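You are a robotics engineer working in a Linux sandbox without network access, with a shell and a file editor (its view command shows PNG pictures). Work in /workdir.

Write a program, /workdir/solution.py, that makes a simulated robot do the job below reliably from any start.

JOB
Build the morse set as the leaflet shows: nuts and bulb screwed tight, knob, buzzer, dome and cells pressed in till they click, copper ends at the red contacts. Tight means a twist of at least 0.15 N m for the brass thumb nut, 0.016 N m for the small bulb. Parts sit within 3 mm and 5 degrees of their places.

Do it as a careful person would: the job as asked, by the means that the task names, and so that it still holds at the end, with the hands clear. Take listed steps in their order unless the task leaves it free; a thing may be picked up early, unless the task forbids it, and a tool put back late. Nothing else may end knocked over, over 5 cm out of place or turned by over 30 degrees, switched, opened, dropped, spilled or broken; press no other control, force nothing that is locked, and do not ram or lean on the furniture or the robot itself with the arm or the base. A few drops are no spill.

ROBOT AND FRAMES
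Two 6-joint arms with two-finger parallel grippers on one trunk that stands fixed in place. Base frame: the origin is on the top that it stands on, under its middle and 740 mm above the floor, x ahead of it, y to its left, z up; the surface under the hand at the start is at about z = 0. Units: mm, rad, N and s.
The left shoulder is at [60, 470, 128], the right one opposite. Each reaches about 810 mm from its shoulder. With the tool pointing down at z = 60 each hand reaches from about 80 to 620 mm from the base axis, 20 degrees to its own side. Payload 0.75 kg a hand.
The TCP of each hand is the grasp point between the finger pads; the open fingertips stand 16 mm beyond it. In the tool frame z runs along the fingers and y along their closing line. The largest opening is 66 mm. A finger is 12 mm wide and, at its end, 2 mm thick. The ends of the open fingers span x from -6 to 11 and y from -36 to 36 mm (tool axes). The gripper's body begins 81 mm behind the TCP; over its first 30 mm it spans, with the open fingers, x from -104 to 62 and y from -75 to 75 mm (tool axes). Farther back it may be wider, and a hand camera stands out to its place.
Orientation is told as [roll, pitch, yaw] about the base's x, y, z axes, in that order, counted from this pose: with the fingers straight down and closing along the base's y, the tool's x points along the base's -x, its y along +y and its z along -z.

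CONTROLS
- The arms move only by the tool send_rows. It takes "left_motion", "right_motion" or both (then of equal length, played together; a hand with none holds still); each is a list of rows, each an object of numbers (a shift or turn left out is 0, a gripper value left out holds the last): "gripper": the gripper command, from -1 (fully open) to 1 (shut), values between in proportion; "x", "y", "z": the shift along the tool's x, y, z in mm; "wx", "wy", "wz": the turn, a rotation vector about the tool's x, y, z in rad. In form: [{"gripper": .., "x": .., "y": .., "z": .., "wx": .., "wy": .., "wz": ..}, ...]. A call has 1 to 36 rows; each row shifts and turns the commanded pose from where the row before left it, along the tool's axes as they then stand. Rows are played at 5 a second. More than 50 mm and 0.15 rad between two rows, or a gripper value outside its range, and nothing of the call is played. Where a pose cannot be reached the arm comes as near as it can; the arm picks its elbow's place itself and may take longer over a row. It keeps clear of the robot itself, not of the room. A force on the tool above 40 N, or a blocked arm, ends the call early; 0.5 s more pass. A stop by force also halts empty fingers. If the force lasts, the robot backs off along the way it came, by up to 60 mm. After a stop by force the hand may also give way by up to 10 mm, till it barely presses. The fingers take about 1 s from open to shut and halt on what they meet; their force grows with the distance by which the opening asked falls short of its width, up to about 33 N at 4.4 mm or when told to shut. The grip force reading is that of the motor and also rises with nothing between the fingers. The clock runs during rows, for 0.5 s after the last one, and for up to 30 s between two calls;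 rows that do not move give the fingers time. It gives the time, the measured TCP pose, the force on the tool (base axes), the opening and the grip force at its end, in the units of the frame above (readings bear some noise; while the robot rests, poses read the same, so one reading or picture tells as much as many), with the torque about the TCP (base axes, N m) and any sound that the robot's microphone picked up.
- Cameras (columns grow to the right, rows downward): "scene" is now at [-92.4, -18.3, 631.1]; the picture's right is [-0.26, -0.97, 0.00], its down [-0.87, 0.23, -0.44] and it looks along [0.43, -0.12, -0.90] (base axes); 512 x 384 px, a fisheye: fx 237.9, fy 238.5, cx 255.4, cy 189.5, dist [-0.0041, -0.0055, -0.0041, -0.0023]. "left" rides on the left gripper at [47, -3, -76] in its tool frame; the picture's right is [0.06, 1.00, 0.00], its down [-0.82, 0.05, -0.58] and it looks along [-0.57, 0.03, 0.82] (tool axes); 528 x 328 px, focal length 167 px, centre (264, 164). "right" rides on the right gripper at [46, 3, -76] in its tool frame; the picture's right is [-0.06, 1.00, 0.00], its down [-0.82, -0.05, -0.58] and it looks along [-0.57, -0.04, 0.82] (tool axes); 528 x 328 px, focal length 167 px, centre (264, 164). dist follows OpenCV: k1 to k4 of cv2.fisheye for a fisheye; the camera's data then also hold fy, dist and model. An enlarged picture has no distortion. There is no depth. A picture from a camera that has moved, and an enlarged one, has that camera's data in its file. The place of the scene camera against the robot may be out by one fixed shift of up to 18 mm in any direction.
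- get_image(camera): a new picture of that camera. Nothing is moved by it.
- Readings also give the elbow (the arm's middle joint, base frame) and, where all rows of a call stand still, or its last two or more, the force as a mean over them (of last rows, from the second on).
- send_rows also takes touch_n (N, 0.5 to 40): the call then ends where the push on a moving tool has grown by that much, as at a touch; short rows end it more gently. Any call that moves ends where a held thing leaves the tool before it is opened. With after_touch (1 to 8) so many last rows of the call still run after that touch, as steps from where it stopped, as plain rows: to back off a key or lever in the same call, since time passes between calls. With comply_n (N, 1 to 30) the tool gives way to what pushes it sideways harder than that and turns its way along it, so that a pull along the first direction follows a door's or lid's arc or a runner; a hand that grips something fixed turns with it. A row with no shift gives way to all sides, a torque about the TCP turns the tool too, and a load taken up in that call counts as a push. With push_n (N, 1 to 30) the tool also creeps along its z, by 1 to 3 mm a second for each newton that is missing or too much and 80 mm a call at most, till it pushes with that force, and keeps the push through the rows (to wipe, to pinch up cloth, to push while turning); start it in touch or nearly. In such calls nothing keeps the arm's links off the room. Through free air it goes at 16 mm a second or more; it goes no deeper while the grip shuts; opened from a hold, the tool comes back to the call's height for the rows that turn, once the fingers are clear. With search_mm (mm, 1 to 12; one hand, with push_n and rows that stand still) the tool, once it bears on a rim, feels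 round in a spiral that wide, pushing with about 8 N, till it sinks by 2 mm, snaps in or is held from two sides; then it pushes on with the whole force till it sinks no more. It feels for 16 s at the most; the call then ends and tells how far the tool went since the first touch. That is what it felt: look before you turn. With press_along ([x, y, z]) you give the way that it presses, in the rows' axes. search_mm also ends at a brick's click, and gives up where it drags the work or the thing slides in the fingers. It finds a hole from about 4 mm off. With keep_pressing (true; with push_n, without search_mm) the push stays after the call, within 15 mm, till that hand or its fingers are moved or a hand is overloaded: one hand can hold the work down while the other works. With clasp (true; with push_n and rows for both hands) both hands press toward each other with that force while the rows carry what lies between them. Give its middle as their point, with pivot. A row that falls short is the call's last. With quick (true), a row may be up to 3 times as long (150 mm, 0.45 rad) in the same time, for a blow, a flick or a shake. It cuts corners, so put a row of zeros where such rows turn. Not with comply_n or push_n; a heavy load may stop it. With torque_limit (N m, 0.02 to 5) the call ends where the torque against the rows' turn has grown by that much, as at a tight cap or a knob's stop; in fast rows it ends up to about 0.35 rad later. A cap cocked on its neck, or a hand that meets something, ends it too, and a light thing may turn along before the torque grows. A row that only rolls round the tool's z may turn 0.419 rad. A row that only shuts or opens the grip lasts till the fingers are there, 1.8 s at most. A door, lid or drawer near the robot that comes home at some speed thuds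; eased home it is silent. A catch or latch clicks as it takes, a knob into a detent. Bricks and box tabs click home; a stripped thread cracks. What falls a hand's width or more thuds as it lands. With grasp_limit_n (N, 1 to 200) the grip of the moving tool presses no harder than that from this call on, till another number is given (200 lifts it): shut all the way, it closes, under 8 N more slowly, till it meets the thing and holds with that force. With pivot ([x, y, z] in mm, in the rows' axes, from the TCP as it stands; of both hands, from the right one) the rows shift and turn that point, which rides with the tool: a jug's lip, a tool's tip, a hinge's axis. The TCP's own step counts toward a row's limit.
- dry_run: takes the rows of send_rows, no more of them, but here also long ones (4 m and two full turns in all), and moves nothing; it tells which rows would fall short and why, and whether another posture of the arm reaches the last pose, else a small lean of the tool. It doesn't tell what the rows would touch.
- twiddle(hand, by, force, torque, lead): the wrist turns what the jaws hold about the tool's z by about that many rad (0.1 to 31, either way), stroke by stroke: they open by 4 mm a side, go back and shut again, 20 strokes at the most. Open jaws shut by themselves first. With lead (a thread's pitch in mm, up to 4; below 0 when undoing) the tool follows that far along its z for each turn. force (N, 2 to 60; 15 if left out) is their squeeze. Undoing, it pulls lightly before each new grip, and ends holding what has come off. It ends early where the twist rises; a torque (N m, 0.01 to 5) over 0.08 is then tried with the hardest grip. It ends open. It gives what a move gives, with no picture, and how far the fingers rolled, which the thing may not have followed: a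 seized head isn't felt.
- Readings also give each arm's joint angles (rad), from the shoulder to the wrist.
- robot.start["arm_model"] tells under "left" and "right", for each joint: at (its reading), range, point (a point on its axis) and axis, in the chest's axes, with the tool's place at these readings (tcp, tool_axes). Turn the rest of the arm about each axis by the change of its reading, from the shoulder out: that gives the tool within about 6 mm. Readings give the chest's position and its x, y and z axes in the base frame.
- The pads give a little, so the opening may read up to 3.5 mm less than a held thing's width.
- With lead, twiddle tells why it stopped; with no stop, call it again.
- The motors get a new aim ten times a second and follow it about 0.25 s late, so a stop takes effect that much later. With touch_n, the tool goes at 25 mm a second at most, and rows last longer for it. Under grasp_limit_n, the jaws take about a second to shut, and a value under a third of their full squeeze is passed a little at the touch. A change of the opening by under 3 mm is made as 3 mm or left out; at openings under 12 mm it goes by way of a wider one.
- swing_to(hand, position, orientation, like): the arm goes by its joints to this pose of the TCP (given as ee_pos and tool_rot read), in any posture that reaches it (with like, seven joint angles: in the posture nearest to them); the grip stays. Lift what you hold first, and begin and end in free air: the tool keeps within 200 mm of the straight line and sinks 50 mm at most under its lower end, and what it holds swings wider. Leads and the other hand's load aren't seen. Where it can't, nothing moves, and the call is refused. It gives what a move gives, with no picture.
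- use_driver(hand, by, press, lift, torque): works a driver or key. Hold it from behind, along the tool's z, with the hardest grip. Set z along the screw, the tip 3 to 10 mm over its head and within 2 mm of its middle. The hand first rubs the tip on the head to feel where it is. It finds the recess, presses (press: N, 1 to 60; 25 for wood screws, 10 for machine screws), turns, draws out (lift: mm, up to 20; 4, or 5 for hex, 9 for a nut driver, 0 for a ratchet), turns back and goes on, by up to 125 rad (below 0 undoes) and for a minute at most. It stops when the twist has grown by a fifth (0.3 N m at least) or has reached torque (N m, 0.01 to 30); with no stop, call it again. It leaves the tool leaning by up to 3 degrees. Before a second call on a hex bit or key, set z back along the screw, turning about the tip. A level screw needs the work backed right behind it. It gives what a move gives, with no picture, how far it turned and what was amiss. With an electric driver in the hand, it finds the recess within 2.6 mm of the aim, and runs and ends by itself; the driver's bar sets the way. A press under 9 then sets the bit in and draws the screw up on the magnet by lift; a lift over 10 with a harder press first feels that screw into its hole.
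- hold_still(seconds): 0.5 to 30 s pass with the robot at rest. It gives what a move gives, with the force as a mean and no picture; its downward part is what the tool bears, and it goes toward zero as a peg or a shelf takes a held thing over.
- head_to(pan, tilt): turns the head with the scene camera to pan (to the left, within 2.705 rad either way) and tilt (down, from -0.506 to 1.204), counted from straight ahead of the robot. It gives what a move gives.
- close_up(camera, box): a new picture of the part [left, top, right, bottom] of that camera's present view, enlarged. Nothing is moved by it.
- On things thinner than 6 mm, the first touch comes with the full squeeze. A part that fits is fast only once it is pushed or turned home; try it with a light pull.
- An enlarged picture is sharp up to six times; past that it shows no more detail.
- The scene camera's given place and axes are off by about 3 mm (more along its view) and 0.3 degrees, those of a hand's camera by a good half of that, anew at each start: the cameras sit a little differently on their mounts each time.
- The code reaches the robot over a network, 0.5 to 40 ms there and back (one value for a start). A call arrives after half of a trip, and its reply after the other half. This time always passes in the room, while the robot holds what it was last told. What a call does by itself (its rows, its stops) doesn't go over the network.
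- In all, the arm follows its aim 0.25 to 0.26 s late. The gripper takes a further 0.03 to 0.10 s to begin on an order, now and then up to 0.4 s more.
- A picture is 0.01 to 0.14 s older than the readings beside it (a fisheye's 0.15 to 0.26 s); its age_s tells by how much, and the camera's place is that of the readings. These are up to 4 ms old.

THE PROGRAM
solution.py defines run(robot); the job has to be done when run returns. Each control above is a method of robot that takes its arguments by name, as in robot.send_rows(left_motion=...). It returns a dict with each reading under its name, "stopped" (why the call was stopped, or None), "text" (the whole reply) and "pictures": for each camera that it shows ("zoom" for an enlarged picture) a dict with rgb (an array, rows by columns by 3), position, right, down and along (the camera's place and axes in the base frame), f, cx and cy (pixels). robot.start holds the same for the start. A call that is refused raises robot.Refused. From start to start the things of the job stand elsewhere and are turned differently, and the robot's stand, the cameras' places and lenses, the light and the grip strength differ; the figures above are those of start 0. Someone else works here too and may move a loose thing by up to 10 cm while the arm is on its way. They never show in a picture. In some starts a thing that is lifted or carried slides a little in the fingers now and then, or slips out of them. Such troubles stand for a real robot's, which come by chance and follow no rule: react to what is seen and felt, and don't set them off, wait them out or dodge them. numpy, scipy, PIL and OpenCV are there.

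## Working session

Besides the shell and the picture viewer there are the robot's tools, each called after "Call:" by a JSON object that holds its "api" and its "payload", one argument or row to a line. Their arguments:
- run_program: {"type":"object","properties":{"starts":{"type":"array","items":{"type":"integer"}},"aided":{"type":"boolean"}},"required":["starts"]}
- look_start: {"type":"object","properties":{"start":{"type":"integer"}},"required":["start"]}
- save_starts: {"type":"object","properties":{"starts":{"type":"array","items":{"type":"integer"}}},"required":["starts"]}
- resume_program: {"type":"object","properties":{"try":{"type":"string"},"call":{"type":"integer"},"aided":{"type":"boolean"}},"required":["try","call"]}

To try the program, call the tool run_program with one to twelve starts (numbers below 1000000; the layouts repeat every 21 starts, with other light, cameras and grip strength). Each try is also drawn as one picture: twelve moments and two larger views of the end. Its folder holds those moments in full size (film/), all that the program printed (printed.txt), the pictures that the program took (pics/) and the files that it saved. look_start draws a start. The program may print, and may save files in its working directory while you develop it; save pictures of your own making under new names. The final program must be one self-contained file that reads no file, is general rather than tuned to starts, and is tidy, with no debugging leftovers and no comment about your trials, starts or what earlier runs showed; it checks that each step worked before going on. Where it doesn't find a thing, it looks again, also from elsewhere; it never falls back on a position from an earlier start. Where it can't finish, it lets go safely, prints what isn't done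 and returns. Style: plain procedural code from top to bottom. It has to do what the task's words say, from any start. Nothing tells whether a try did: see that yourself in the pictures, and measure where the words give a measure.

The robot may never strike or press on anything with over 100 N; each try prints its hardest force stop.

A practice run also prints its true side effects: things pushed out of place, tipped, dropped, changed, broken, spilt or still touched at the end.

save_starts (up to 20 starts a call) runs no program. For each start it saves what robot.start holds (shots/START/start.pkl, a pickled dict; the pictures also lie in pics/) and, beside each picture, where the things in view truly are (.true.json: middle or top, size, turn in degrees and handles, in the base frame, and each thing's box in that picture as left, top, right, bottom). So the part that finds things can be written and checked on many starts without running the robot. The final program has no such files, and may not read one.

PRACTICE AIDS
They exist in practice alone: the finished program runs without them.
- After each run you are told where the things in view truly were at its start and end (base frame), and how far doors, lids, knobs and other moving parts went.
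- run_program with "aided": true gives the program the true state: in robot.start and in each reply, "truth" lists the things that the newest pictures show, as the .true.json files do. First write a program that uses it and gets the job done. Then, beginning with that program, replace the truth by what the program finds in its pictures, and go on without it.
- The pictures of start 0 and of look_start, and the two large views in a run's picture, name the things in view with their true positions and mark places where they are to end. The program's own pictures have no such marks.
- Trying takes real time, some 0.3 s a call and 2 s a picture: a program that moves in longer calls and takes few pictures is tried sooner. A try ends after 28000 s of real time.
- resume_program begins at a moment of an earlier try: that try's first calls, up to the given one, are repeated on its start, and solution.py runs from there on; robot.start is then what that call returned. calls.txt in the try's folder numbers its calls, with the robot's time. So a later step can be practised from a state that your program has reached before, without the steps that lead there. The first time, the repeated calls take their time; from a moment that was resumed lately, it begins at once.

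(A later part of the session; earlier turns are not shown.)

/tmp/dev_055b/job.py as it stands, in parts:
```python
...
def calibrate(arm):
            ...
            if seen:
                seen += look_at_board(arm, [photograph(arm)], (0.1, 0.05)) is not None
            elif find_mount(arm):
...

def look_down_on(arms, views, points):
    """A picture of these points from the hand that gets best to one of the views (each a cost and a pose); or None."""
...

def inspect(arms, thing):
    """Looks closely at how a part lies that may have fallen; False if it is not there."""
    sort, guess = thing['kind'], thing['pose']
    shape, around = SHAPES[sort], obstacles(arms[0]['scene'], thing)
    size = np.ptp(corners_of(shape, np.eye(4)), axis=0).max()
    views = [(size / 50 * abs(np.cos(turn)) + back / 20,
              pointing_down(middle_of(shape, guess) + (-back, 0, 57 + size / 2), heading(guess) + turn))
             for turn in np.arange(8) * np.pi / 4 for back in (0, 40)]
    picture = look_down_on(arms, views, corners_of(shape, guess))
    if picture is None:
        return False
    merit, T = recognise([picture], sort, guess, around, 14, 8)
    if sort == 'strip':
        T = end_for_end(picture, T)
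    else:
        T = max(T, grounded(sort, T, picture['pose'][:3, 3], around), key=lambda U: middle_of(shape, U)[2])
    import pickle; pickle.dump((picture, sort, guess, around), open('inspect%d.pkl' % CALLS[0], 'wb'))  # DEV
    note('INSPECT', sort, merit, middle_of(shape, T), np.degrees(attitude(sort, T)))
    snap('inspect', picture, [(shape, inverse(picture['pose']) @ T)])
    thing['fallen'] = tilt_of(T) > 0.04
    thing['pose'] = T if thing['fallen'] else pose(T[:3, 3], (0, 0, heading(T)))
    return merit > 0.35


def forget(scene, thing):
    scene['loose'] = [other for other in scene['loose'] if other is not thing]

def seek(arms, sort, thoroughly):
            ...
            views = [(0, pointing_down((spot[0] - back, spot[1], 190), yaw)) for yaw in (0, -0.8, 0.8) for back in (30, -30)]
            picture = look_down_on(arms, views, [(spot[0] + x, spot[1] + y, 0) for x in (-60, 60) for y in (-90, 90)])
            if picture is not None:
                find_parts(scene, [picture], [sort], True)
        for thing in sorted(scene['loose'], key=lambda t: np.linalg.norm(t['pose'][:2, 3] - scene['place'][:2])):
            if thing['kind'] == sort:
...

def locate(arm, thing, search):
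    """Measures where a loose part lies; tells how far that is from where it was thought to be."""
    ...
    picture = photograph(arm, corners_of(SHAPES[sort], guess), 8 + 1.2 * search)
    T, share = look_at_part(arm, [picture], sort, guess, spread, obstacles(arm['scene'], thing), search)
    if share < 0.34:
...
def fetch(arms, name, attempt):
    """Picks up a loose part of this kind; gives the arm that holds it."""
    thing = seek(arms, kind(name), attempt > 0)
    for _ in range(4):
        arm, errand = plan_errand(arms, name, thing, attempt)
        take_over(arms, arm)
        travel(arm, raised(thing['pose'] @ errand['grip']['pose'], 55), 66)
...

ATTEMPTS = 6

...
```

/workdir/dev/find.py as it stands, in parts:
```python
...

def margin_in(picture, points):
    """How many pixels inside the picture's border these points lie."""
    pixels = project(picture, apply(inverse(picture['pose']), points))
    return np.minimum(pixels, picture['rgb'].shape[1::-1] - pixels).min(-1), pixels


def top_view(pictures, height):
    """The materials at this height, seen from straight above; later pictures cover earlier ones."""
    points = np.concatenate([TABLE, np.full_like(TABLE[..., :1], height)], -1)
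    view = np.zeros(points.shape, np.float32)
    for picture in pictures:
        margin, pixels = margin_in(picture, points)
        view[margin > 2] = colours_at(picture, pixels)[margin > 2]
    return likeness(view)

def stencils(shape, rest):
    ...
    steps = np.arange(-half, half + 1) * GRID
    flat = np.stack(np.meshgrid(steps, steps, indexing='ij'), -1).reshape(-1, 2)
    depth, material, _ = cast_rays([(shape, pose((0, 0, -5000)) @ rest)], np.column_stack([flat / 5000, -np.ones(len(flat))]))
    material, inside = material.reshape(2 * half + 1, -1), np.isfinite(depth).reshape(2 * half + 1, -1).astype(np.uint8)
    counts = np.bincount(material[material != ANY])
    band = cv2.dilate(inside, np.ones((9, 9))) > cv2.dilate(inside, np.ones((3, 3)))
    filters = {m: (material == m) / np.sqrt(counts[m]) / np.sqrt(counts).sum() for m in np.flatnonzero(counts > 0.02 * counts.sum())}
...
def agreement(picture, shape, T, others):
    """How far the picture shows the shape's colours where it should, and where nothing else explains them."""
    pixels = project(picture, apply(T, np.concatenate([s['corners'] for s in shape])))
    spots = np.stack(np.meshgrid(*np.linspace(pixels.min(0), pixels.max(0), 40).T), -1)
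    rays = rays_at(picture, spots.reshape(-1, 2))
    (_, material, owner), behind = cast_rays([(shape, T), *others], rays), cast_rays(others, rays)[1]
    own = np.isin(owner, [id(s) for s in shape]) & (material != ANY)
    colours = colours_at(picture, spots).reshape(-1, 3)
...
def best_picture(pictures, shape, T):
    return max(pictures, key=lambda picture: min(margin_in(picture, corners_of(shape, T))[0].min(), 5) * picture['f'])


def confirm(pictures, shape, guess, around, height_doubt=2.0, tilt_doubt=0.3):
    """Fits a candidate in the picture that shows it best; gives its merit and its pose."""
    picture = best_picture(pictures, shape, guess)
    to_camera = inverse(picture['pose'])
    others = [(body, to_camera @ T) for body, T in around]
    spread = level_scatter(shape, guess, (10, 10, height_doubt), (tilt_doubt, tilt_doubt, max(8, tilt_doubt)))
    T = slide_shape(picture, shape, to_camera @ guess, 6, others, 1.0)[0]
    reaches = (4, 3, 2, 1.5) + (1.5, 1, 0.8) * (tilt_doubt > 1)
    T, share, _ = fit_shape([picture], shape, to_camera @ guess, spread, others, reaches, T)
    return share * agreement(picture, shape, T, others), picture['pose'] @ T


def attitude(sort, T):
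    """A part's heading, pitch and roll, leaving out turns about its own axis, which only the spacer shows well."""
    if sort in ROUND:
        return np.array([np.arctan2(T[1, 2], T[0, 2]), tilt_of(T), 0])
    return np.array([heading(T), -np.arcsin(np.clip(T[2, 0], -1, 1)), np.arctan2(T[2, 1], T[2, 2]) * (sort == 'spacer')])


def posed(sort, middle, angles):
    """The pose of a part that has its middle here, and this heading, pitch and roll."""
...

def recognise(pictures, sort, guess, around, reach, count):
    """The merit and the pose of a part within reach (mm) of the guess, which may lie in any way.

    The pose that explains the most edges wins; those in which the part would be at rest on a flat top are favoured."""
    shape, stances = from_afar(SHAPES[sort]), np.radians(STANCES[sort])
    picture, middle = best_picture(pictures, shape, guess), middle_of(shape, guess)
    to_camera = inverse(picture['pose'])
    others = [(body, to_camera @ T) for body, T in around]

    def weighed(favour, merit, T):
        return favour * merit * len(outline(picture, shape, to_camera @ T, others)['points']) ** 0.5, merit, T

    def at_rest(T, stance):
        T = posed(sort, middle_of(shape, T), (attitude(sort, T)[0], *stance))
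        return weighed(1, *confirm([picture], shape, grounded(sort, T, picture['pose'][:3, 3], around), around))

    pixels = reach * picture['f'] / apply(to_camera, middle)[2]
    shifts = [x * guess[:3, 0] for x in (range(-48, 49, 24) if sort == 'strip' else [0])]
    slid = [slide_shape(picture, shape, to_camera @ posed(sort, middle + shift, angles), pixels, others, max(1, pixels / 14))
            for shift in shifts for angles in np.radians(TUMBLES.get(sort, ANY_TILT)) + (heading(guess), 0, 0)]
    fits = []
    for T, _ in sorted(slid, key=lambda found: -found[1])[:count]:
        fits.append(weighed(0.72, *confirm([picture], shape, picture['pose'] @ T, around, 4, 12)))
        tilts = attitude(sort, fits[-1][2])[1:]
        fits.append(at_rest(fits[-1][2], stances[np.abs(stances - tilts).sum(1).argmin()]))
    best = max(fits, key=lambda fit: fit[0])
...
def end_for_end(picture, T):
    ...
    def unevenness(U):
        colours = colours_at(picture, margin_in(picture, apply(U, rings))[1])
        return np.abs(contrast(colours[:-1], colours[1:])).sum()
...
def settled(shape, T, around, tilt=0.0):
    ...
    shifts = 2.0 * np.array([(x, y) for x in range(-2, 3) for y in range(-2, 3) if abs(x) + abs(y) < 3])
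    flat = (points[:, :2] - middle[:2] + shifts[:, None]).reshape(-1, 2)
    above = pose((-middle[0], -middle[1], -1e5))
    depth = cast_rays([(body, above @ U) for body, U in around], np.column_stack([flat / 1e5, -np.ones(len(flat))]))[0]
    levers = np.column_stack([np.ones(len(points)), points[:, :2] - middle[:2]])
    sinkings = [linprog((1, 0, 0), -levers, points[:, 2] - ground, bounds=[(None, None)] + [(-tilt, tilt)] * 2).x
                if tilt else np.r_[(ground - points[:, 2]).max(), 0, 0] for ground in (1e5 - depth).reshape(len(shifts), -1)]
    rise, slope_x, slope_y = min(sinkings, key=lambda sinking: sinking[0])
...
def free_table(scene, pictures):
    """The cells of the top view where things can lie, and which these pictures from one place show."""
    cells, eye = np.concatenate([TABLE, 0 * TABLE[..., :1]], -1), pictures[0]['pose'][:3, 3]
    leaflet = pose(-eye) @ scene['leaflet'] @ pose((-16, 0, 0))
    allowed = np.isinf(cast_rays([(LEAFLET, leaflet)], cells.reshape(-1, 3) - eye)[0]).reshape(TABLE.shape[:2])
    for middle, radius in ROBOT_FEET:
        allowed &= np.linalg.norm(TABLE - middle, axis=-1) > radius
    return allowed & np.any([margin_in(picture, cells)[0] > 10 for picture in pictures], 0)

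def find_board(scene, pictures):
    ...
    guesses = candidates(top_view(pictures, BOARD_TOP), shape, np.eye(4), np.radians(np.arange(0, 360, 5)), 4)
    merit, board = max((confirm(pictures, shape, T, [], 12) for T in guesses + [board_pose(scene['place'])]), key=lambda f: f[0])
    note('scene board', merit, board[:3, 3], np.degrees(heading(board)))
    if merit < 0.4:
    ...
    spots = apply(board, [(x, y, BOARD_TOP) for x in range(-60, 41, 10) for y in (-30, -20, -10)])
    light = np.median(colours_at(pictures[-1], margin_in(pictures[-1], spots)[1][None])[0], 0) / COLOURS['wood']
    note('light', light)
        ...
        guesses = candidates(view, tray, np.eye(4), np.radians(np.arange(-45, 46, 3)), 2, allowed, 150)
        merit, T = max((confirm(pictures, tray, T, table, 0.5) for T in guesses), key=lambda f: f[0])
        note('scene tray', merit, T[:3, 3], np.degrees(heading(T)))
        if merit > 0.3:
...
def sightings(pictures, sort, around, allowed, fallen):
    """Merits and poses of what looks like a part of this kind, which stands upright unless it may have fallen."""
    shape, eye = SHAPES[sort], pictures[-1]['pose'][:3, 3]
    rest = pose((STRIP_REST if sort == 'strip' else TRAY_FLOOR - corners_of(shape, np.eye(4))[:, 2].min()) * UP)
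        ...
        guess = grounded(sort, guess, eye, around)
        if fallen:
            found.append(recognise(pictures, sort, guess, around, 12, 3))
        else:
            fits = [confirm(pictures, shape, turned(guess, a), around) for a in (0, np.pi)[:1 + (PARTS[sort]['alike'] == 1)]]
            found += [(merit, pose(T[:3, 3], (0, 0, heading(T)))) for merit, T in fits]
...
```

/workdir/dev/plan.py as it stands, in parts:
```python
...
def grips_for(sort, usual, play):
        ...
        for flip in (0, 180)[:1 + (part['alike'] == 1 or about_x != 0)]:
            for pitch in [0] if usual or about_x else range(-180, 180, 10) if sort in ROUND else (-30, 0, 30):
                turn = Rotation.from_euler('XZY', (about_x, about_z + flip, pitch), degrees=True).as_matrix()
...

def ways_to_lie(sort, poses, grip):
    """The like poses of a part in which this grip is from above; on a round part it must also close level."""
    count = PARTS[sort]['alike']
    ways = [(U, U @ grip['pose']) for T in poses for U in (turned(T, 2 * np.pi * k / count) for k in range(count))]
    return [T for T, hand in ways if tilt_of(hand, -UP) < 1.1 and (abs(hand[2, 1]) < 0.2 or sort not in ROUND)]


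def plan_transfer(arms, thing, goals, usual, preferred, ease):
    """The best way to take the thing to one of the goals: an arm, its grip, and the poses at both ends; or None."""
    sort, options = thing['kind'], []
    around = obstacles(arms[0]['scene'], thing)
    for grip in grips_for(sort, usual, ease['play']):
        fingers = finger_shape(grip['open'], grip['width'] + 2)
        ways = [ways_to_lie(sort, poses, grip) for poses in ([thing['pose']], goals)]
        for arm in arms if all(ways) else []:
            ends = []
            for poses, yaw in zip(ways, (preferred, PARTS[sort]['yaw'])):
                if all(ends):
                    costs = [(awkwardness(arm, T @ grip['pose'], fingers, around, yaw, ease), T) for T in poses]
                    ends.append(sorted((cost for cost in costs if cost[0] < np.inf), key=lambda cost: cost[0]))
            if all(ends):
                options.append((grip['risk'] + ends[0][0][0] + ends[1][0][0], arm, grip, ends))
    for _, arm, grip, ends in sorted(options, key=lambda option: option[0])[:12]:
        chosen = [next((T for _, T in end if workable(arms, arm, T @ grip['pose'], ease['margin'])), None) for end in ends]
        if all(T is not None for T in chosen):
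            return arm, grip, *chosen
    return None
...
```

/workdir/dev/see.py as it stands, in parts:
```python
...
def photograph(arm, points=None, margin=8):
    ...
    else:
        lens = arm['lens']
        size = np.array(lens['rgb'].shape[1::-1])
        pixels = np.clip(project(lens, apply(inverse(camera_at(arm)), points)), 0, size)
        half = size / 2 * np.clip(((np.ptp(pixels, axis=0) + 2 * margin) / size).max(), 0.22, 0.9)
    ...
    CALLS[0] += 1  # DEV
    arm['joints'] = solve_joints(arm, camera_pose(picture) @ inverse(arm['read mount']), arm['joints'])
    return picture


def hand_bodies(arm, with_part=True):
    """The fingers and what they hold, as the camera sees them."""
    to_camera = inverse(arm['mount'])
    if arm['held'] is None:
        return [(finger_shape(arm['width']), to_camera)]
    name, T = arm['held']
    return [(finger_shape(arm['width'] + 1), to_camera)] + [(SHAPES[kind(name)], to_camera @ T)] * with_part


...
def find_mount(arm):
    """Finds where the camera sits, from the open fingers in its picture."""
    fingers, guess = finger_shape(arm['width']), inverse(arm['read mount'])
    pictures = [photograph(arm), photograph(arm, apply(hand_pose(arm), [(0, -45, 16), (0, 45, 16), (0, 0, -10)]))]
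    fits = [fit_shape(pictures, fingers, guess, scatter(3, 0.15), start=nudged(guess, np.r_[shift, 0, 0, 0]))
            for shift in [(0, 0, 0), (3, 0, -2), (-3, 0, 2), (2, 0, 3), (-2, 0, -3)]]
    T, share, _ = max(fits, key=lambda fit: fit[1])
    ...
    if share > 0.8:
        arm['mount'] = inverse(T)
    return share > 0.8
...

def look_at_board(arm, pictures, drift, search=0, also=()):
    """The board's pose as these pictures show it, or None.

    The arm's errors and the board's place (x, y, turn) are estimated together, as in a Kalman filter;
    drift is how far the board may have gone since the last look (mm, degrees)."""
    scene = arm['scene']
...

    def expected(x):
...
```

```bash
cd /workdir/tmp; cat > e51.py <<'E'
from ed import *
# ---- vis
sub('vis','''def cast_rays(bodies, rays):
    """For rays from the camera: depth, material and solid of the first hit among (shape, pose) pairs."""''','''def cast_rays(bodies, camera, rays):
    """For rays from a camera, in its axes: depth, material and solid of the first hit among (shape, pose) pairs."""''')
sub('vis','''        eye, way = inverse(T)[:3, 3], rays @ T[:3, :3]
        heading = unit(way)
''','''        local = inverse(T) @ camera
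        eye, way = local[:3, 3], rays @ local[:3, :3].T
        direction = unit(way)
''')
sub('vis','(heading @ to)','(direction @ to)')
fn('vis','project','''def eye_of(picture):
    return picture['pose'][:3, 3]


def depth_in(picture, points):
    return (points - eye_of(picture)) @ picture['pose'][:3, 2]


def project(picture, points):
    seen = apply(inverse(picture['pose']), points)
    return picture['f'] * seen[..., :2] / np.maximum(seen[..., 2:], 1e-6) + (picture['cx'], picture['cy'])
''')
sub('vis',"    eye = inverse(T)[:3, 3]\n    chosen","    eye = apply(inverse(T), eye_of(picture))\n    chosen")
sub('vis','''    seen = apply(T, chosen[:, :3])
    pixels = project(picture, seen)
    along = project(picture, seen + 0.1 * chosen[:, 3:6] @ T[:3, :3].T) - pixels
''','''    points = apply(T, chosen[:, :3])
    pixels, far = project(picture, points), depth_in(picture, points)
    along = project(picture, points + 0.1 * chosen[:, 3:6] @ T[:3, :3].T) - pixels
''')
sub('vis',"(seen[:, 2] > 15)","(far > 15)")
sub('vis',"np.abs(seen[:, 2])))","np.abs(far)))")
sub('vis',"chosen, seen, pixels, across = chosen[keep], seen[keep], pixels[keep], across[keep]","chosen, far, pixels, across = chosen[keep], far[keep], pixels[keep], across[keep]")
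sub('vis',"0.25 * picture['f'] / seen[:, 2:]) * across","0.25 * picture['f'] / far)[:, None] * across")
sub('vis',"cast_rays([(shape, T), *others], rays))","cast_rays([(shape, T), *others], picture['pose'], rays))")
sub('vis',"depth[2] > seen[:, 2] - 1.0","depth[2] > far - 1.0")
sub('vis','''np.where(alike[keep], 0.5, 1), 'solid': chosen[keep, 6].astype(int),
            'index': chosen[keep, 8].astype(int), 'depth': seen[keep, 2]}''','''np.where(alike[keep], 0.5, 1), 'depth': far[keep]}''')
sub('vis','''            chosen.append(np.column_stack([s['points'][keep], s['tangents'][keep],
                                           np.tile((number, s['trust']), (len(keep), 1)), keep]))''','''            labels = np.tile((number, s['trust']), (len(keep), 1))
            chosen.append(np.column_stack([s['points'][keep], s['tangents'][keep], labels]))''')
sub('vis','''    seen = apply(T, marks['points'])
    lean''','''    in_camera = inverse(picture['pose']) @ T
    seen = apply(in_camera, marks['points'])
    lean''')
sub('vis',"/ seen[:, 2:]) @ T[:3, :3]","/ seen[:, 2:]) @ in_camera[:3, :3]")
sub('vis',"Fits a shape's pose in the camera's frame to pictures from one place.","Fits a shape's pose to pictures; those from different places cannot agree quite so closely.")
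sub('vis',"    prior = np.linalg.inv(spread)\n","    prior = np.linalg.inv(spread)\n    slack = 0.12 + 0.003 * np.linalg.norm(eye_of(pictures[0]) - eye_of(pictures[-1]))\n")
sub('vis',"np.hypot(0.45, 0.12 * scale)","np.hypot(0.45, slack * scale)")
sub('vis',"    return pose(rotation=turn) @ T, score","    return picture['pose'] @ pose(rotation=turn) @ inverse(picture['pose']) @ T, score")
# ---- see
sub('see','''        lens = arm['lens']
''','''        lens = {**arm['lens'], 'pose': camera_at(arm)}
''')
sub('see',"project(lens, apply(inverse(camera_at(arm)), points))","project(lens, points)")
sub('see',"arm['joints'])\n    return picture","arm['joints'])\n    return {**picture, 'pose': camera_at(arm)}")
fn('see','hand_bodies','''def hand_bodies(arm, with_part=True):
    """The fingers and what they hold."""
    hand = hand_pose(arm)
    if arm['held'] is None:
        return [(finger_shape(arm['width']), hand)]
    name, T = arm['held']
    return [(finger_shape(arm['width'] + 1), hand)] + [(SHAPES[kind(name)], hand @ T)] * with_part
''')
sub('see','''    fingers, guess = finger_shape(arm['width']), inverse(arm['read mount'])
    pictures = [photograph(arm), photograph(arm, apply(hand_pose(arm), [(0, -45, 16), (0, 45, 16), (0, 0, -10)]))]
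''','''    pictures = [photograph(arm), photograph(arm, apply(hand_pose(arm), [(0, -45, 16), (0, 45, 16), (0, 0, -10)]))]
    fingers, guess = finger_shape(arm['width']), hand_pose(arm)
''')
sub('see',"arm['mount'] = inverse(T)","arm['mount'] = inverse(T) @ camera_at(arm)")
fn('see','look_at_board','''def look_at_board(arm, pictures, drift, search=0, also=()):
    """The board's pose as these pictures show it, or None.

    The arm's errors and the board's place (x, y, turn) are estimated together, as in a Kalman filter;
    drift is how far the board may have gone since the last look (mm, degrees)."""
    scene, camera = arm['scene'], camera_at(arm)
    shape, guess = assembly(scene) + UNDER_BOARD, board_pose(scene['place'])
    state = np.r_[arm['errors'], scene['place']]

    def from_hand(x):
        return inverse(hand_pose(arm, errors=x[:12])) @ board_pose(x[12:])

    def hiding(T):
        return hand_bodies(arm) + [(part, T @ seat) for part, seat in also]

    slopes = np.column_stack([gap(from_hand(state), from_hand(state + 1e-5 * step)) / 1e-5 for step in np.eye(15)])
    doubt = arm['doubt'] + np.diag(np.r_[np.zeros(12), drift[0], drift[0], np.radians(drift[1])] ** 2)
    to_board = carried(from_hand(state))
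    spread = slopes @ doubt @ slopes.T + to_board @ scatter(0.3, 0.15) @ to_board.T
    T = guess
    if search:
        turns = [pose(camera[:3, 3], angle * UP) @ pose(-camera[:3, 3]) @ guess for angle in (-0.09, -0.045, 0, 0.045, 0.09)]
        T = max((slide_shape(pictures[0], shape, turn, search, hiding(turn)) for turn in turns), key=lambda s: s[1])[0]
        T = fit_shape(pictures[:1], shape, guess, spread, hiding(T), (6, 5, 4, 3, 2), T)[0]
    T, share, information = fit_shape(pictures, shape, guess, spread, hiding(T), (4, 2.5, 1.5, 0.8, 0.8), T)
    note('board', share, gap(guess, T) * [1, 1, 1, 57.3, 57.3, 57.3], 'sd', np.sqrt(np.diag(np.linalg.inv(information + np.linalg.inv(spread)))) * [1, 1, 1, 57.3, 57.3, 57.3])
    snap('board', pictures[0], [(shape, T)], hiding(T))
    if share < 0.55:
        return None
    gain = doubt @ slopes.T @ np.linalg.inv(spread)
    state = state + gain @ gap(guess, T)
    arm['doubt'] = doubt - gain @ (spread - np.linalg.inv(np.linalg.inv(spread) + information)) @ gain.T
    arm['errors'], scene['place'] = state[:12], state[12:]
    note('  errors', np.degrees(state[:6]), state[6:9], np.degrees(state[9:12]), state[12:14], np.degrees(state[14]))
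    correction = camera_at(arm) @ inverse(camera)
    for picture in pictures:
        picture['pose'] = correction @ picture['pose']
    return correction @ T
''')
fn('see','look_at_part','''def look_at_part(arm, pictures, name, guess, spread, around=(), search=0, reaches=(3, 2, 1, 0.6, 0.6)):
    """A part's pose and the share of its outline that these pictures show; around lists what else is there."""
    shape, others, T = SHAPES[kind(name)], hand_bodies(arm, False) + list(around), guess
    if search:
        pixels = search * pictures[0]['f'] / np.linalg.norm(guess[:3, 3] - eye_of(pictures[0]))
        sought = from_afar(shape) if search > 10 and name == 'bulb' else shape
        T = slide_shape(pictures[0], sought, guess, pixels, others, max(1.5, pixels / 16))[0]
    T, share, information = fit_shape(pictures, shape, guess, spread, others, reaches, T)
    note(name, share, gap(guess, T) * [1, 1, 1, 57.3, 57.3, 57.3], 'sd', np.sqrt(np.diag(np.linalg.inv(information + np.linalg.inv(spread)))) * [1, 1, 1, 57.3, 57.3, 57.3])
    snap(name, pictures[-1], [(shape, T)], others)
    return T, share
''')
# ---- find
fn('find','margin_in','''def margin_in(picture, points):
    """How many pixels inside the picture's border these points lie."""
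    pixels = project(picture, points)
    return np.minimum(pixels, picture['rgb'].shape[1::-1] - pixels).min(-1)


def from_above(bodies, spots):
    """The height and the material of what lies uppermost at these spots (x, y)."""
    rays = np.column_stack([spots / 1e6, -np.ones(len(spots))])
    depth, material, _ = cast_rays(bodies, pose(1e6 * UP), rays)
    return 1e6 - depth, material
''')
sub('find','''        margin, pixels = margin_in(picture, points)
        view[margin > 2] = colours_at(picture, pixels)[margin > 2]
''','''        shown = margin_in(picture, points) > 2
        view[shown] = colours_at(picture, project(picture, points))[shown]
''')
sub('find','''    flat = np.stack(np.meshgrid(steps, steps, indexing='ij'), -1).reshape(-1, 2)
    depth, material, _ = cast_rays([(shape, pose((0, 0, -5000)) @ rest)], np.column_stack([flat / 5000, -np.ones(len(flat))]))
    material, inside = material.reshape(2 * half + 1, -1), np.isfinite(depth).reshape(2 * half + 1, -1).astype(np.uint8)
    counts = np.bincount(material[material != ANY])
''','''    spots = np.stack(np.meshgrid(steps, steps, indexing='ij'), -1).reshape(-1, 2)
    height, material = (values.reshape(len(steps), -1) for values in from_above([(shape, rest)], spots))
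    inside, counts = np.isfinite(height).astype(np.uint8), np.bincount(material[material != ANY])
''')
sub('find',"project(picture, apply(T, np.concatenate([s['corners'] for s in shape])))","project(picture, corners_of(shape, T))")
sub('find',"    (_, material, owner), behind = cast_rays([(shape, T), *others], rays), cast_rays(others, rays)[1]\n","    _, material, owner = cast_rays([(shape, T), *others], picture['pose'], rays)\n    behind = cast_rays(others, picture['pose'], rays)[1]\n")
sub('find',"margin_in(picture, corners_of(shape, T))[0].min()","margin_in(picture, corners_of(shape, T)).min()")
fn('find','confirm','''def confirm(pictures, shape, guess, around, height_doubt=2.0, tilt_doubt=0.3):
    """Fits a candidate to the pictures; gives its merit and its pose."""
    spread = level_scatter(shape, guess, (10, 10, height_doubt), (tilt_doubt, tilt_doubt, max(8, tilt_doubt)))
    T = slide_shape(pictures[0], shape, guess, 6, around, 1.0)[0]
    reaches = (4, 3, 2, 1.5) + (1.5, 1, 0.8) * (tilt_doubt > 1)
    T, share, _ = fit_shape(pictures, shape, guess, spread, around, reaches, T)
    return share * np.mean([agreement(picture, shape, T, around) for picture in pictures]), T


def slide_in_all(pictures, shape, T, around, reach):
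    """Slides the shape up to reach (mm) across each picture; gives a score, and the pose where these sightings meet."""
    middle, total, stiffness, pull = middle_of(shape, T), 0, 0.003 * np.eye(3), np.zeros(3)
    for picture in pictures:
        pixels = reach * picture['f'] / depth_in(picture, middle)
        U, score = slide_shape(picture, shape, T, pixels, around, max(1, pixels / 14))
        sight_line = unit(middle_of(shape, U) - eye_of(picture))
        across = np.eye(3) - np.outer(sight_line, sight_line)
        total, stiffness, pull = total + score, stiffness + across, pull + across @ (middle_of(shape, U) - middle)
    return total, pose(np.linalg.solve(stiffness, pull)) @ T
''')
fn('find','attitude','''def attitude(sort, T):
    """A part's heading, pitch and roll, leaving out turns about its own axis that do not show."""
    if sort in ROUND:
        return np.array([np.arctan2(T[1, 2], T[0, 2]), tilt_of(T), 0])
    return np.array([heading(T), -np.arcsin(np.clip(T[2, 0], -1, 1)), np.arctan2(T[2, 1], T[2, 2]) * (sort != 'cell')])
''')
fn('find','recognise','''def recognise(pictures, sort, guess, around, reach, count):
    """The merit and the pose of a part within reach (mm) of the guess, which may lie in any way.

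    The pose that explains the most edges wins; those in which the part would be at rest on a flat top are favoured."""
    shape, stances = from_afar(SHAPES[sort]), np.radians(STANCES[sort])

    def weighed(favour, merit, T):
        return favour * merit * sum(len(outline(picture, shape, T, around)['points']) for picture in pictures) ** 0.5, merit, T

    def at_rest(T, stance):
        T = posed(sort, middle_of(shape, T), (attitude(sort, T)[0], *stance))
        return weighed(1, *confirm(pictures, shape, grounded(sort, T, eye_of(pictures[0]), around), around))

    middles = [middle_of(shape, guess) + x * guess[:3, 0] for x in (range(-48, 49, 24) if sort == 'strip' else [0])]
    slid = [slide_in_all(pictures, shape, posed(sort, middle, angles), around, reach)
            for middle in middles for angles in np.radians(TUMBLES.get(sort, ANY_TILT)) + (heading(guess), 0, 0)]
    fits = []
    for _, T in sorted(slid, key=lambda found: -found[0])[:count]:
        fits.append(weighed(0.72, *confirm(pictures, shape, T, around, 4, 12)))
        tilts = attitude(sort, fits[-1][2])[1:]
        fits.append(at_rest(fits[-1][2], stances[np.abs(stances - tilts).sum(1).argmin()]))
    best = max(fits, key=lambda fit: fit[0])
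    _, merit, T = max([best] + [at_rest(best[2], stance) for stance in stances], key=lambda fit: fit[0])
    return merit, posed(sort, middle_of(shape, T), attitude(sort, T))
''')
sub('find',"margin_in(picture, apply(U, rings))[1]","project(picture, apply(U, rings))")
sub('find','''    flat = (points[:, :2] - middle[:2] + shifts[:, None]).reshape(-1, 2)
    above = pose((-middle[0], -middle[1], -1e5))
    depth = cast_rays([(body, above @ U) for body, U in around], np.column_stack([flat / 1e5, -np.ones(len(flat))]))[0]
''','''    grounds = from_above(around, (points[:, :2] + shifts[:, None]).reshape(-1, 2))[0].reshape(len(shifts), -1)
''')
sub('find',"for ground in (1e5 - depth).reshape(len(shifts), -1)]","for ground in grounds]")
sub('find','''    cells, eye = np.concatenate([TABLE, 0 * TABLE[..., :1]], -1), pictures[0]['pose'][:3, 3]
    leaflet = pose(-eye) @ scene['leaflet'] @ pose((-16, 0, 0))
    allowed = np.isinf(cast_rays([(LEAFLET, leaflet)], cells.reshape(-1, 3) - eye)[0]).reshape(TABLE.shape[:2])
''','''    cells, eye = np.concatenate([TABLE, 0 * TABLE[..., :1]], -1), eye_of(pictures[0])
    leaflet = LEAFLET, scene['leaflet'] @ pose((-16, 0, 0))
    allowed = np.isinf(cast_rays([leaflet], pose(eye), cells.reshape(-1, 3) - eye)[0]).reshape(TABLE.shape[:2])
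''')
sub('find',"margin_in(picture, cells)[0] > 10","margin_in(picture, cells) > 10")
sub('find',"    merit, board = max((confirm(pictures, shape, T, [], 12) for T in guesses + [board_pose(scene['place'])]), key=lambda f: f[0])\n","    fits = [confirm([best_picture(pictures, shape, T)], shape, T, [], 12) for T in guesses + [board_pose(scene['place'])]]\n    merit, board = max(fits, key=lambda fit: fit[0])\n")
sub('find',"margin_in(pictures[-1], spots)[1][None]","project(pictures[-1], spots)[None]")
sub('find',"        merit, T = max((confirm(pictures, tray, T, table, 0.5) for T in guesses), key=lambda f: f[0])\n","        fits = [confirm([best_picture(pictures, tray, T)], tray, T, table, 0.5) for T in guesses]\n        merit, T = max(fits, key=lambda fit: fit[0])\n")
sub('find',"SHAPES[sort], pictures[-1]['pose'][:3, 3]","SHAPES[sort], eye_of(pictures[0])")
sub('find','''        if fallen:
            found.append(recognise(pictures, sort, guess, around, 12, 3))
        else:
            fits = [confirm(pictures, shape''','''        best = [best_picture(pictures, shape, guess)]
        if fallen:
            found.append(recognise(best, sort, guess, around, 12, 3))
        else:
            fits = [confirm(best, shape''')
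E
python e51.py; cd ..; sed -i "s/for q in outline(p,shape,tc@T,\[(b,tc@U) for b,U in around\])/for q in outline(p,shape,T,around)/" tmp/s1.py
(OMP_NUM_THREADS=1 python tmp/f5.py '051_start2[2-4]' > tmp/new_f5.txt 2>&1; OMP_NUM_THREADS=1 python tmp/s1.py '055_start1[36]' nut,strip,spacer,cell,bulb,dome,buzzer,knob | sort > tmp/new_s1.txt 2>&1); cat tmp/new_f5.txt; paste <(cut -c1-85 tmp/base_s1.txt | sed 's/(328.*//;s/  */ /g') <(cut -d' ' -f2- tmp/new_s1.txt | sed 's/(328.*//;s/  */ /g')
```

```text
051_start22 t 6.0 12.4 leaflet err [  6. -63.] -1.0 | [0.93 1.05 1.2 ] knob 0.99 spacer 0.97 buzzer 0.92 dome 0.81 bulb 0.78 strip 0.77 cell 0.76 cell 0.66 nut 0.64 nut 0.63 n 10
051_start23 t 5.5 9.3 leaflet err [-4. -6.] 0.0 | [0.95 1.03 1.13] knob 0.99 spacer 0.97 buzzer 0.87 bulb 0.83 dome 0.81 strip 0.76 cell 0.74 cell 0.68 nut 0.65 nut 0.65 n 10
051_start24 t 4.2 8.1 leaflet err [ 15. -38.] 0.0 | [1.01 1.03 1.09] knob 0.98 spacer 0.94 buzzer 0.88 bulb 0.85 cell 0.76 strip 0.71 dome 0.70 cell 0.69 nut 0.58 nut 0.57 n 10
055_start13/inspect1084.pkl 0.61 [193.1 59.8 40.2] [-9. -0. 0.] 	0.64 [193.1 59.8 40. ] [-9. -0. 0.] 
055_start13/inspect1122.pkl 0.77 [ 215.2 -328.5 17.5] [175. -0. 0.] 	0.77 [ 215.2 -328.5 17.5] [175. -0. 0.] 
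055_start13/inspect1164.pkl 0.83 [ 124.9 -279.7 16.7] [60. 0. -0.] 	0.84 [ 124.9 -279.7 16.7] [60. 0. 0.] 
055_start13/inspect187.pkl 0.69 [159.3 236. 10.8] [-0. -0. 0.] 	0.7 [159.4 236. 10.8] [-0. -0. 0.] 
055_start13/inspect212.pkl 0.5 [163.1 264. 23.7] [-0. -0. 0.] 	0.51 [163.1 264. 23.7] [-0. -0. 0.] 
055_start13/inspect286.pkl 0.68 [148. 175.1 12. ] [2. 0. 0.] 	0.66 [148.1 175.1 11.6] [-97. 0. 0.] 
055_start13/inspect405.pkl 0.64 [106.8 188.1 11.6] [-32. 0. 0.] 	0.64 [106.9 188.1 11.5] [30. 0. 0.] 
055_start13/inspect573.pkl 1.0 [ 64.7 181.2 14.5] [-130. 0. 0.] 	1.0 [ 64.7 181.2 14.5] [122. 0. 0.] 
055_start13/inspect685.pkl 0.65 [ 186. -229.1 18.6] [38. 90. 0.] 	0.65 [ 186. -229.1 18.6] [38. 90. 0.] 
055_start13/inspect70.pkl 0.64 [205.7 119.6 6.4] [-5. 0. -0.] 	0.64 [205.7 119.6 6.4] [-5. 0. -0.] 
055_start13/inspect716.pkl 0.94 [146. -38.2 31.6] [-95. 90. 0.] 	0.94 [146. -38.2 31.6] [-95. 90. 0.] 
055_start13/inspect752.pkl 0.8 [134.8 -38.1 27.6] [-141. 0. 0.] 	0.8 [134.8 -38.1 27.5] [-140. 0. 0.] 
055_start13/inspect826.pkl 0.61 [ 114.8 -329.3 11.6] [105. 90. 0.] 	0.61 [ 114.8 -329.3 11.6] [105. 90. 0.] 
055_start13/inspect966.pkl 0.85 [ 172.4 -241.8 17.9] [-95. 90. 0.] 	0.85 [ 172.4 -241.8 17.9] [-95. 90. 0.] 
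055_start13/inspect97.pkl 0.96 [133.2 -46.5 22.7] [-60. -0. -0.] 	0.96 [133.2 -46.5 22.7] [-60. -0. -0.] 
055_start13/inspect997.pkl 0.73 [141.4 -46.9 36. ] [51. 0. 0.] 	0.74 [141.4 -46.9 36. ] [49. 0. 0.] 
055_start16/inspect166.pkl 0.67 [149.7 96.5 28.9] [-56. -8. 0.] 	0.67 [149.7 96.5 28.9] [-56. -8. -27.] 
055_start16/inspect196.pkl 0.5 [155.1 95.3 30.7] [-57. -4. 0.] 	0.5 [155.4 94.9 30.4] [-57. -4. -15.] 
055_start16/inspect226.pkl 0.42 [149.8 98.2 28.1] [-58. -7. -0.] 	0.41 [149.8 98.2 28.1] [-58. -7. 45.] 
055_start16/inspect258.pkl 0.53 [153.5 101.4 28.5] [-59. -9. 0.] 	0.54 [149.6 97.9 27.9] [-58. -7. 45.] 
055_start16/inspect55.pkl 0.88 [254.8 224.3 9.2] [ 4. -0. -0.] 	0.88 [254.8 224.3 9.2] [ 4. -0. -0.] 
055_start16/inspect96.pkl 0.7 [187.9 113.7 22.1] [50. 5. -4.] 	0.7 [187.9 113.7 22.1] [50. 5. -4.] 
```

```bash
cd /workdir/tmp; cat > e52.py <<'E'
from ed import *
fn('job','look_down_on','''def go_to_best(arms, spots, opening=66):
    """Takes the hand that gets there best to one of these spots, each a cost and a pose; gives its arm, or None."""
    fingers, around = finger_shape(opening), obstacles(arms[0]['scene'])
    options = [(cost + awkwardness(arm, T, fingers, around, 0, TIGHT), arm, T) for arm in arms for cost, T in spots]
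    for cost, arm, T in sorted(options, key=lambda option: option[0]):
        if cost < np.inf and workable(arms, arm, T, 2):
            take_over(arms, arm)
            travel(arm, T, opening)
            return arm
    return None
''')
fn('job','inspect','''def inspect(arms, thing):
    """Looks from two sides at how a part lies that may have fallen; False if it is not there."""
    sort, guess = thing['kind'], thing['pose']
    shape, around = SHAPES[sort], obstacles(arms[0]['scene'], thing)
    size = np.ptp(corners_of(shape, np.eye(4)), axis=0).max()
    views = [(size / 50 * abs(np.cos(turn)) + back / 20,
              pointing_down(middle_of(shape, guess) + (-back, 0, 57 + size / 2), heading(guess) + turn))
             for turn in np.arange(8) * np.pi / 4 for back in (0, 40)]
    arm = go_to_best(arms, views)
    if arm is None:
        return False
    pictures = [photograph(arm, corners_of(shape, guess), 38)]
    if go_to_best([arm], [(cost, T) for cost, T in views if np.linalg.norm((T @ arm['mount'] - camera_at(arm))[:3, 3]) > 62]):
        pictures.append(photograph(arm, corners_of(shape, guess), 38))
    merit, T = recognise(pictures, sort, guess, around, 14, 8)
    if sort == 'strip':
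        T = end_for_end(pictures, T)
    else:
        T = max(T, grounded(sort, T, eye_of(pictures[0]), around), key=lambda U: middle_of(shape, U)[2])
    import pickle; pickle.dump((pictures, sort, guess, around), open('inspect%d.pkl' % CALLS[0], 'wb'))  # DEV
    note('INSPECT', sort, merit, middle_of(shape, T), np.degrees(attitude(sort, T)), len(pictures))
    for picture in pictures: snap('inspect', picture, [(shape, T)])  # DEV
    thing['fallen'] = tilt_of(T) > 0.04
    thing['pose'] = T if thing['fallen'] else pose(T[:3, 3], (0, 0, heading(T)))
    return merit > 0.35
''')
sub('job','''            picture = look_down_on(arms, views, [(spot[0] + x, spot[1] + y, 0) for x in (-60, 60) for y in (-90, 90)])
            if picture is not None:
                find_parts(scene, [picture], [sort], True)
''','''            arm = go_to_best(arms, views)
            if arm is not None:
                field = [(spot[0] + x, spot[1] + y, 0) for x in (-60, 60) for y in (-90, 90)]
                find_parts(scene, [photograph(arm, field, 38)], [sort], True)
''')
sub('job','''def locate(arm, thing, search):''','''def draw_out(arms, thing):
    """Draws a flat-topped part away from a wall that leaves the fingers no room; False if that would not help."""
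    shift = roomier_place(arms[0]['scene'], thing)
    if not shift.any():
        return False
    shape = SHAPES[thing['kind']]
    top = np.r_[middle_of(shape, thing['pose'])[:2], corners_of(shape, thing['pose'])[:, 2].max()]
    arm = go_to_best(arms, [(0, pointing_down(top + 36 * UP, yaw) @ pose((-4, 0, 0))) for yaw in (0, -1, 1, -2, 2)], 0)
    if arm is None:
        return False
    pressing = raised(hand_pose(arm), top[2] + 10 - hand_pose(arm)[2, 3])
    note('DRAW', shift)
    move(arm, (pressing, 2), (pose(shift) @ pressing, 2), (pose(shift + 30 * UP) @ pressing, 4))
    thing.update(pose=pose(shift) @ thing['pose'], fallen=True)
    return True


def locate(arm, thing, search):''')
sub('job','''    thing = seek(arms, kind(name), attempt > 0)
''','''    thing = seek(arms, kind(name), attempt > 0)
    if name == 'spacer' and draw_out(arms, thing):
        thing = seek(arms, name, True)
''')
sub('job','ATTEMPTS = 6','ATTEMPTS = 8')
fn('find','end_for_end','''def end_for_end(pictures, T):
    """The strip's pose, or the same with its ends swapped: whichever has its inner hole where the pictures show one."""
    rings = np.array([[(r * np.cos(a) - 35, r * np.sin(a), 1) for a in np.arange(16) * np.pi / 8] for r in (1, 2.5, 4, 5.5)])

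    def unevenness(U):
        colours = np.hstack([colours_at(picture, project(picture, apply(U, rings))) for picture in pictures])
        return np.abs(contrast(colours[:-1], colours[1:])).sum()

    return max((T, turned(T, np.pi)), key=unevenness)
''')
sub('plan',"range(-180, 180, 10) if sort in ROUND else (-30, 0, 30)","range(-180, 180, 10) if sort in ROUND else range(-50, 51, 25)")
fn('plan','ways_to_lie','''def ways_to_lie(sort, poses, grip):
    """The like poses of a part in which this grip is from above; on a curved side it must also close level."""
    count, axis = (12, np.array([1, 0, 0])) if sort == 'cell' else (PARTS[sort]['alike'], UP)
    ways = [T @ pose(rotation=axis * 2 * np.pi * k / count) for T in poses for k in range(count)]
    return [T for T in ways if tilt_of(T @ grip['pose'], -UP) < 1.1 and (count < 12 or abs((T @ grip['pose'])[2, 1]) < 0.2)]


def roomier_place(scene, thing):
    """The shift along its flat ground after which a part has most room for the fingers; zero if it has enough."""
    sort, T, around = thing['kind'], thing['pose'], obstacles(scene, thing)
    corners, middle = corners_of(SHAPES[sort], T), middle_of(SHAPES[sort], T)
    footprint = middle + 0.85 * (apply(T, SHAPES[sort][0]['points'][::4]) - middle)
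    hands = [(finger_shape(grip['open'], grip['width'] + 2), U @ grip['pose']) for grip in grips_for(sort, False, TIGHT['play'])
             for U in ways_to_lie(sort, [T], grip) if tilt_of(U @ grip['pose'], -UP) < 0.1]

    def room(shift):
        return max((clearance([(fingers, pose(shift) @ hand)], around) for fingers, hand in hands), default=np.inf)

    def level(shift):
        way = np.concatenate([footprint + part * shift for part in (0.25, 0.5, 0.75, 1)])
        return np.abs(from_above(around, way[:, :2])[0] - corners[:, 2].min()).max() < 2.5

    shifts = [apply(pose(rotation=heading(T) * UP), (x, y, 0)) for x in range(-60, 61, 20) for y in range(-16, 17, 4)]
    options = [np.zeros(3), *filter(level, shifts if room(np.zeros(3)) < TIGHT['room'] else [])]
    return max(options, key=lambda shift: min(room(shift), 4) - np.linalg.norm(shift) / 40)
''')
sub('shapes',"'bulb': [((0, 0, 8), 0, 0, 8.5)]","'bulb': [((0, 0, 8), 0, 0, 10.5)]")
sub('shapes',"for tilt in (-7, 0, 7) for roll in (-20, 0, 20)],","for tilt in (-7, 0, 7) for roll in (-50, -25, 0, 25, 50)],")
sub('shapes',"for end in (0, 180) for tilt in (-20, 0, 20)]}","for end in (0, 180) for tilt in (-20, 0, 20, 90)]\n                   + [(0, -90, 0)]}")
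sub('shapes',"'cell': [(0, 0)]}","'cell': [(0, 0), (90, 0), (-90, 0)]}")
sub('shapes',"lying('grey', [(3.3, 23.05), (3.3, 25.2)], trust=0.3)]}","lying('grey', [(3.3, 23.05), (3.3, 25.2)], trust=0.3), lying('grey', [(9.1, -24.45), (9.1, -24.4)], trust=0.3)]}")
E
python e52.py; cd ..
python - <<'E'
import re
s=open('/workdir/tmp/s1.py').read()
s=s.replace("p,sort,guess,around=pickle.load(open(f,'rb')); shape=SHAPES[sort]","P,sort,guess,around=pickle.load(open(f,'rb')); shape=SHAPES[sort]; P=P if isinstance(P,list) else [P]")
s=s.replace("recognise([p],","recognise(P,").replace("end_for_end(p,T)","end_for_end(P,T)")
a=s.index("    im=p['rgb']"); b=s.index("fs=[")
s=s[:a]+'''    ims=[]
    for p in (P*2)[:2]:
        im=p['rgb'].copy()
        for q in outline(p,shape,T,around)['pixels']:
            x,y=q.astype(int); im[y,x]=(0,255,0)
        cv2.putText(im,'%s %.2f'%(f[14:],m),(2,14),0,.5,(255,255,0),1); ims.append(cv2.resize(im,(396,246))[...,::-1])
    print(f[14:],sort,round(m,2),middle_of(shape,T).round(1),np.degrees(attitude(sort,T)).round(),len(P))
    return np.hstack(ims)
'''+s[b:]
open('/workdir/tmp/s1.py','w').write(s)
E
OMP_NUM_THREADS=1 python tmp/s1.py '055_start17' cell; cat tmp/p1.py
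```

```text
055_start17/inspect1171.pkl cell 0.72 [ 223.8 -320.2   16.4] [-179.   -0.    0.] 1
055_start17/inspect1251.pkl cell 0.07 [ 243.9 -215.9   19.3] [ 1. -0.  0.] 1
055_start17/inspect1365.pkl cell 0.03 [ 247.7 -215.9   16.3] [-180.    0.    0.] 1
055_start17/inspect1136.pkl cell 0.56 [ 222.7 -249.7   15.5] [0. 0. 0.] 1
055_start17/inspect1316.pkl cell 0.03 [ 246.8 -216.    18.6] [-180.   -0.   -0.] 1
055_start17/inspect1430.pkl cell 0.03 [ 247.4 -215.8   16.7] [-180.   -0.    0.] 1
# offline planner: p1.py RUN name [inspect index]
import sys,glob,pickle,os,time; sys.path[:0]=['/workdir/dev','/workdir/tmp']; os.chdir('/workdir/tmp')
from job import *
import plan, arm as A
def setup(run,name,k=0):
    run=glob.glob('/workdir/runs/'+run)[0]; sort=kind(name)
    arms=load(None,run+'/%s_.pkl'%name.replace(' ','')); sc=arms[0]['scene']
    fs=[f for f in sorted(glob.glob(run+'/inspect*.pkl'),key=lambda f:int(f.split('inspect')[1][:-4])) if pickle.load(open(f,'rb'))[1]==sort]
    p,_,guess,around=pickle.load(open(fs[k],'rb'))
    m,T=recognise([p],sort,guess,around,14,8)
    if sort!='strip': T=max(T,grounded(sort,T,p['pose'][:3,3],around),key=lambda U: middle_of(SHAPES[sort],U)[2])
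    sc['loose']=[t for t in sc['loose'] if t['kind']!=sort]
    thing={'kind':sort,'pose':T,'fallen':True}; sc['loose'].append(thing)
    print(sort,m,middle_of(SHAPES[sort],T).round(1),np.degrees(attitude(sort,T)).round())
    return arms,thing
plan.workable=lambda *a: True
plan.note=lambda *a: print(*[np.round(x,1) if isinstance(x,np.ndarray) else x for x in a])
if __name__=='__main__':
    arms,thing=setup(sys.argv[1],sys.argv[2],int(sys.argv[3]) if len(sys.argv)>3 else 0); sort=thing['kind']
    around=obstacles(arms[0]['scene'],thing); rows=[]
    for g in grips_for(sort,False,11):
        for T in ways_to_lie(sort,[thing['pose']],g):
            H=T@g['pose']; f=finger_shape(g['open'],g['width']+2)
            rows.append((clearance([(f+GRIPPER_BODY,H)],around),clearance([(f,H)],around),np.degrees(tilt_of(H,-UP)),np.degrees(yaw_of(H)),*apply(g['pose'],(PARTS[sort]['aside'],0,13)),g['width'],*[awkwardness(a,H,f,[],0,TIGHT) for a in arms]))
    np.set_printoptions(suppress=True,linewidth=150)
    print('room fingers tilt yaw point width awk'); print(np.array(sorted(rows,reverse=True))[:int(os.environ.get('N',14))].round(1))
    t=time.time()
    try: plan_errand(arms,sys.argv[2],thing,1)
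    except Trouble as e: print(e)
    print('%.1f s'%(time.time()-t))
```

```bash
cd /workdir; cat > tmp/c1.py <<'E'
import sys,glob,pickle,os; sys.path[:0]=['/workdir/dev','/workdir/tmp']; os.chdir('/workdir/tmp')
from job import *
p,sort,guess,around=pickle.load(open('/workdir/runs/055_start17/inspect1251.pkl','rb'))
shape=from_afar(SHAPES[sort]); print(middle_of(shape,guess))
for reach in (14,20,25):
  for a in TUMBLES['cell']:
    s,T=slide_in_all([p],shape,posed(sort,middle_of(shape,guess),np.radians(a)+(heading(guess),0,0)),around,reach)
    if abs(a[1])==90 or s>0.3: print(reach,a,round(s,2),middle_of(shape,T).round(1), round(confirm([p],shape,T,around,4,12)[0],2))
E
python tmp/c1.py
```

```text
[ 252.9570635  -221.8160364    16.92621446]
14 (-12, 90, 0) 0.31 [ 254.5 -215.    17.2] 0.02
14 (168, 90, 0) 0.31 [ 254.5 -215.    17.2] 0.02
14 (0, 90, 0) 0.32 [ 254.5 -215.    17.2] 0.02
14 (180, 90, 0) 0.31 [ 254.5 -215.    17.2] 0.02
14 (12, -20, 0) 0.31 [ 242.5 -215.3   14.4] 0.08
14 (12, 90, 0) 0.31 [ 254.5 -215.    17.2] 0.02
14 (192, 90, 0) 0.31 [ 254.5 -215.    17.2] 0.02
14 (0, -90, 0) 0.12 [ 259.9 -216.2   19.1] 0.01
20 (-12, 90, 0) 0.37 [ 254.6 -214.8   17.2] 0.02
20 (168, 0, 0) 0.32 [ 249.6 -229.7   17. ] 0.01
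20 (168, 90, 0) 0.37 [ 254.6 -214.8   17.2] 0.02
20 (0, 90, 0) 0.37 [ 254.6 -214.8   17.2] 0.02
20 (180, 0, 0) 0.39 [ 250.7 -225.6   16.6] 0.01
20 (180, 20, 0) 0.34 [ 251.9 -225.9   17. ] 0.04
20 (180, 90, 0) 0.37 [ 254.6 -214.8   17.2] 0.02
20 (12, -20, 0) 0.31 [ 242.6 -215.    14.4] 0.08
20 (12, 90, 0) 0.36 [ 254.6 -214.8   17.2] 0.02
20 (192, 0, 0) 0.36 [ 251.4 -222.9   16.6] 0.02
20 (192, 20, 0) 0.37 [ 251.4 -222.9   16.6] 0.04
20 (192, 90, 0) 0.36 [ 254.6 -214.8   17.2] 0.02
20 (0, -90, 0) 0.17 [ 250.6 -201.2   17.5] 0.01
25 (-12, 90, 0) 0.55 [ 230.9 -223.3   13.7] 0.47
25 (168, 0, 0) 0.34 [ 249.6 -228.3   16.7] 0.01
25 (168, 20, 0) 0.3 [ 249.6 -228.3   16.7] 0.02
25 (168, 90, 0) 0.55 [ 230.9 -223.3   13.7] 0.47
25 (0, 90, 0) 0.56 [ 231.3 -221.7   13.6] 0.47
25 (180, 0, 0) 0.39 [ 250.5 -224.9   16.5] 0.02
25 (180, 20, 0) 0.34 [ 252.1 -225.3   17. ] 0.04
25 (180, 90, 0) 0.56 [ 231.3 -221.7   13.6] 0.47
25 (12, -20, 0) 0.32 [ 242.8 -215.8   14.4] 0.09
25 (12, 90, 0) 0.55 [ 231.4 -221.7   13.6] 0.47
25 (192, 0, 0) 0.37 [ 251.4 -221.4   16.5] 0.02
25 (192, 20, 0) 0.39 [ 251.  -223.1   16.5] 0.03
25 (192, 90, 0) 0.55 [ 231.4 -221.7   13.6] 0.47
25 (0, -90, 0) 0.3 [ 229.8 -221.3   13.5] 0.01
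```

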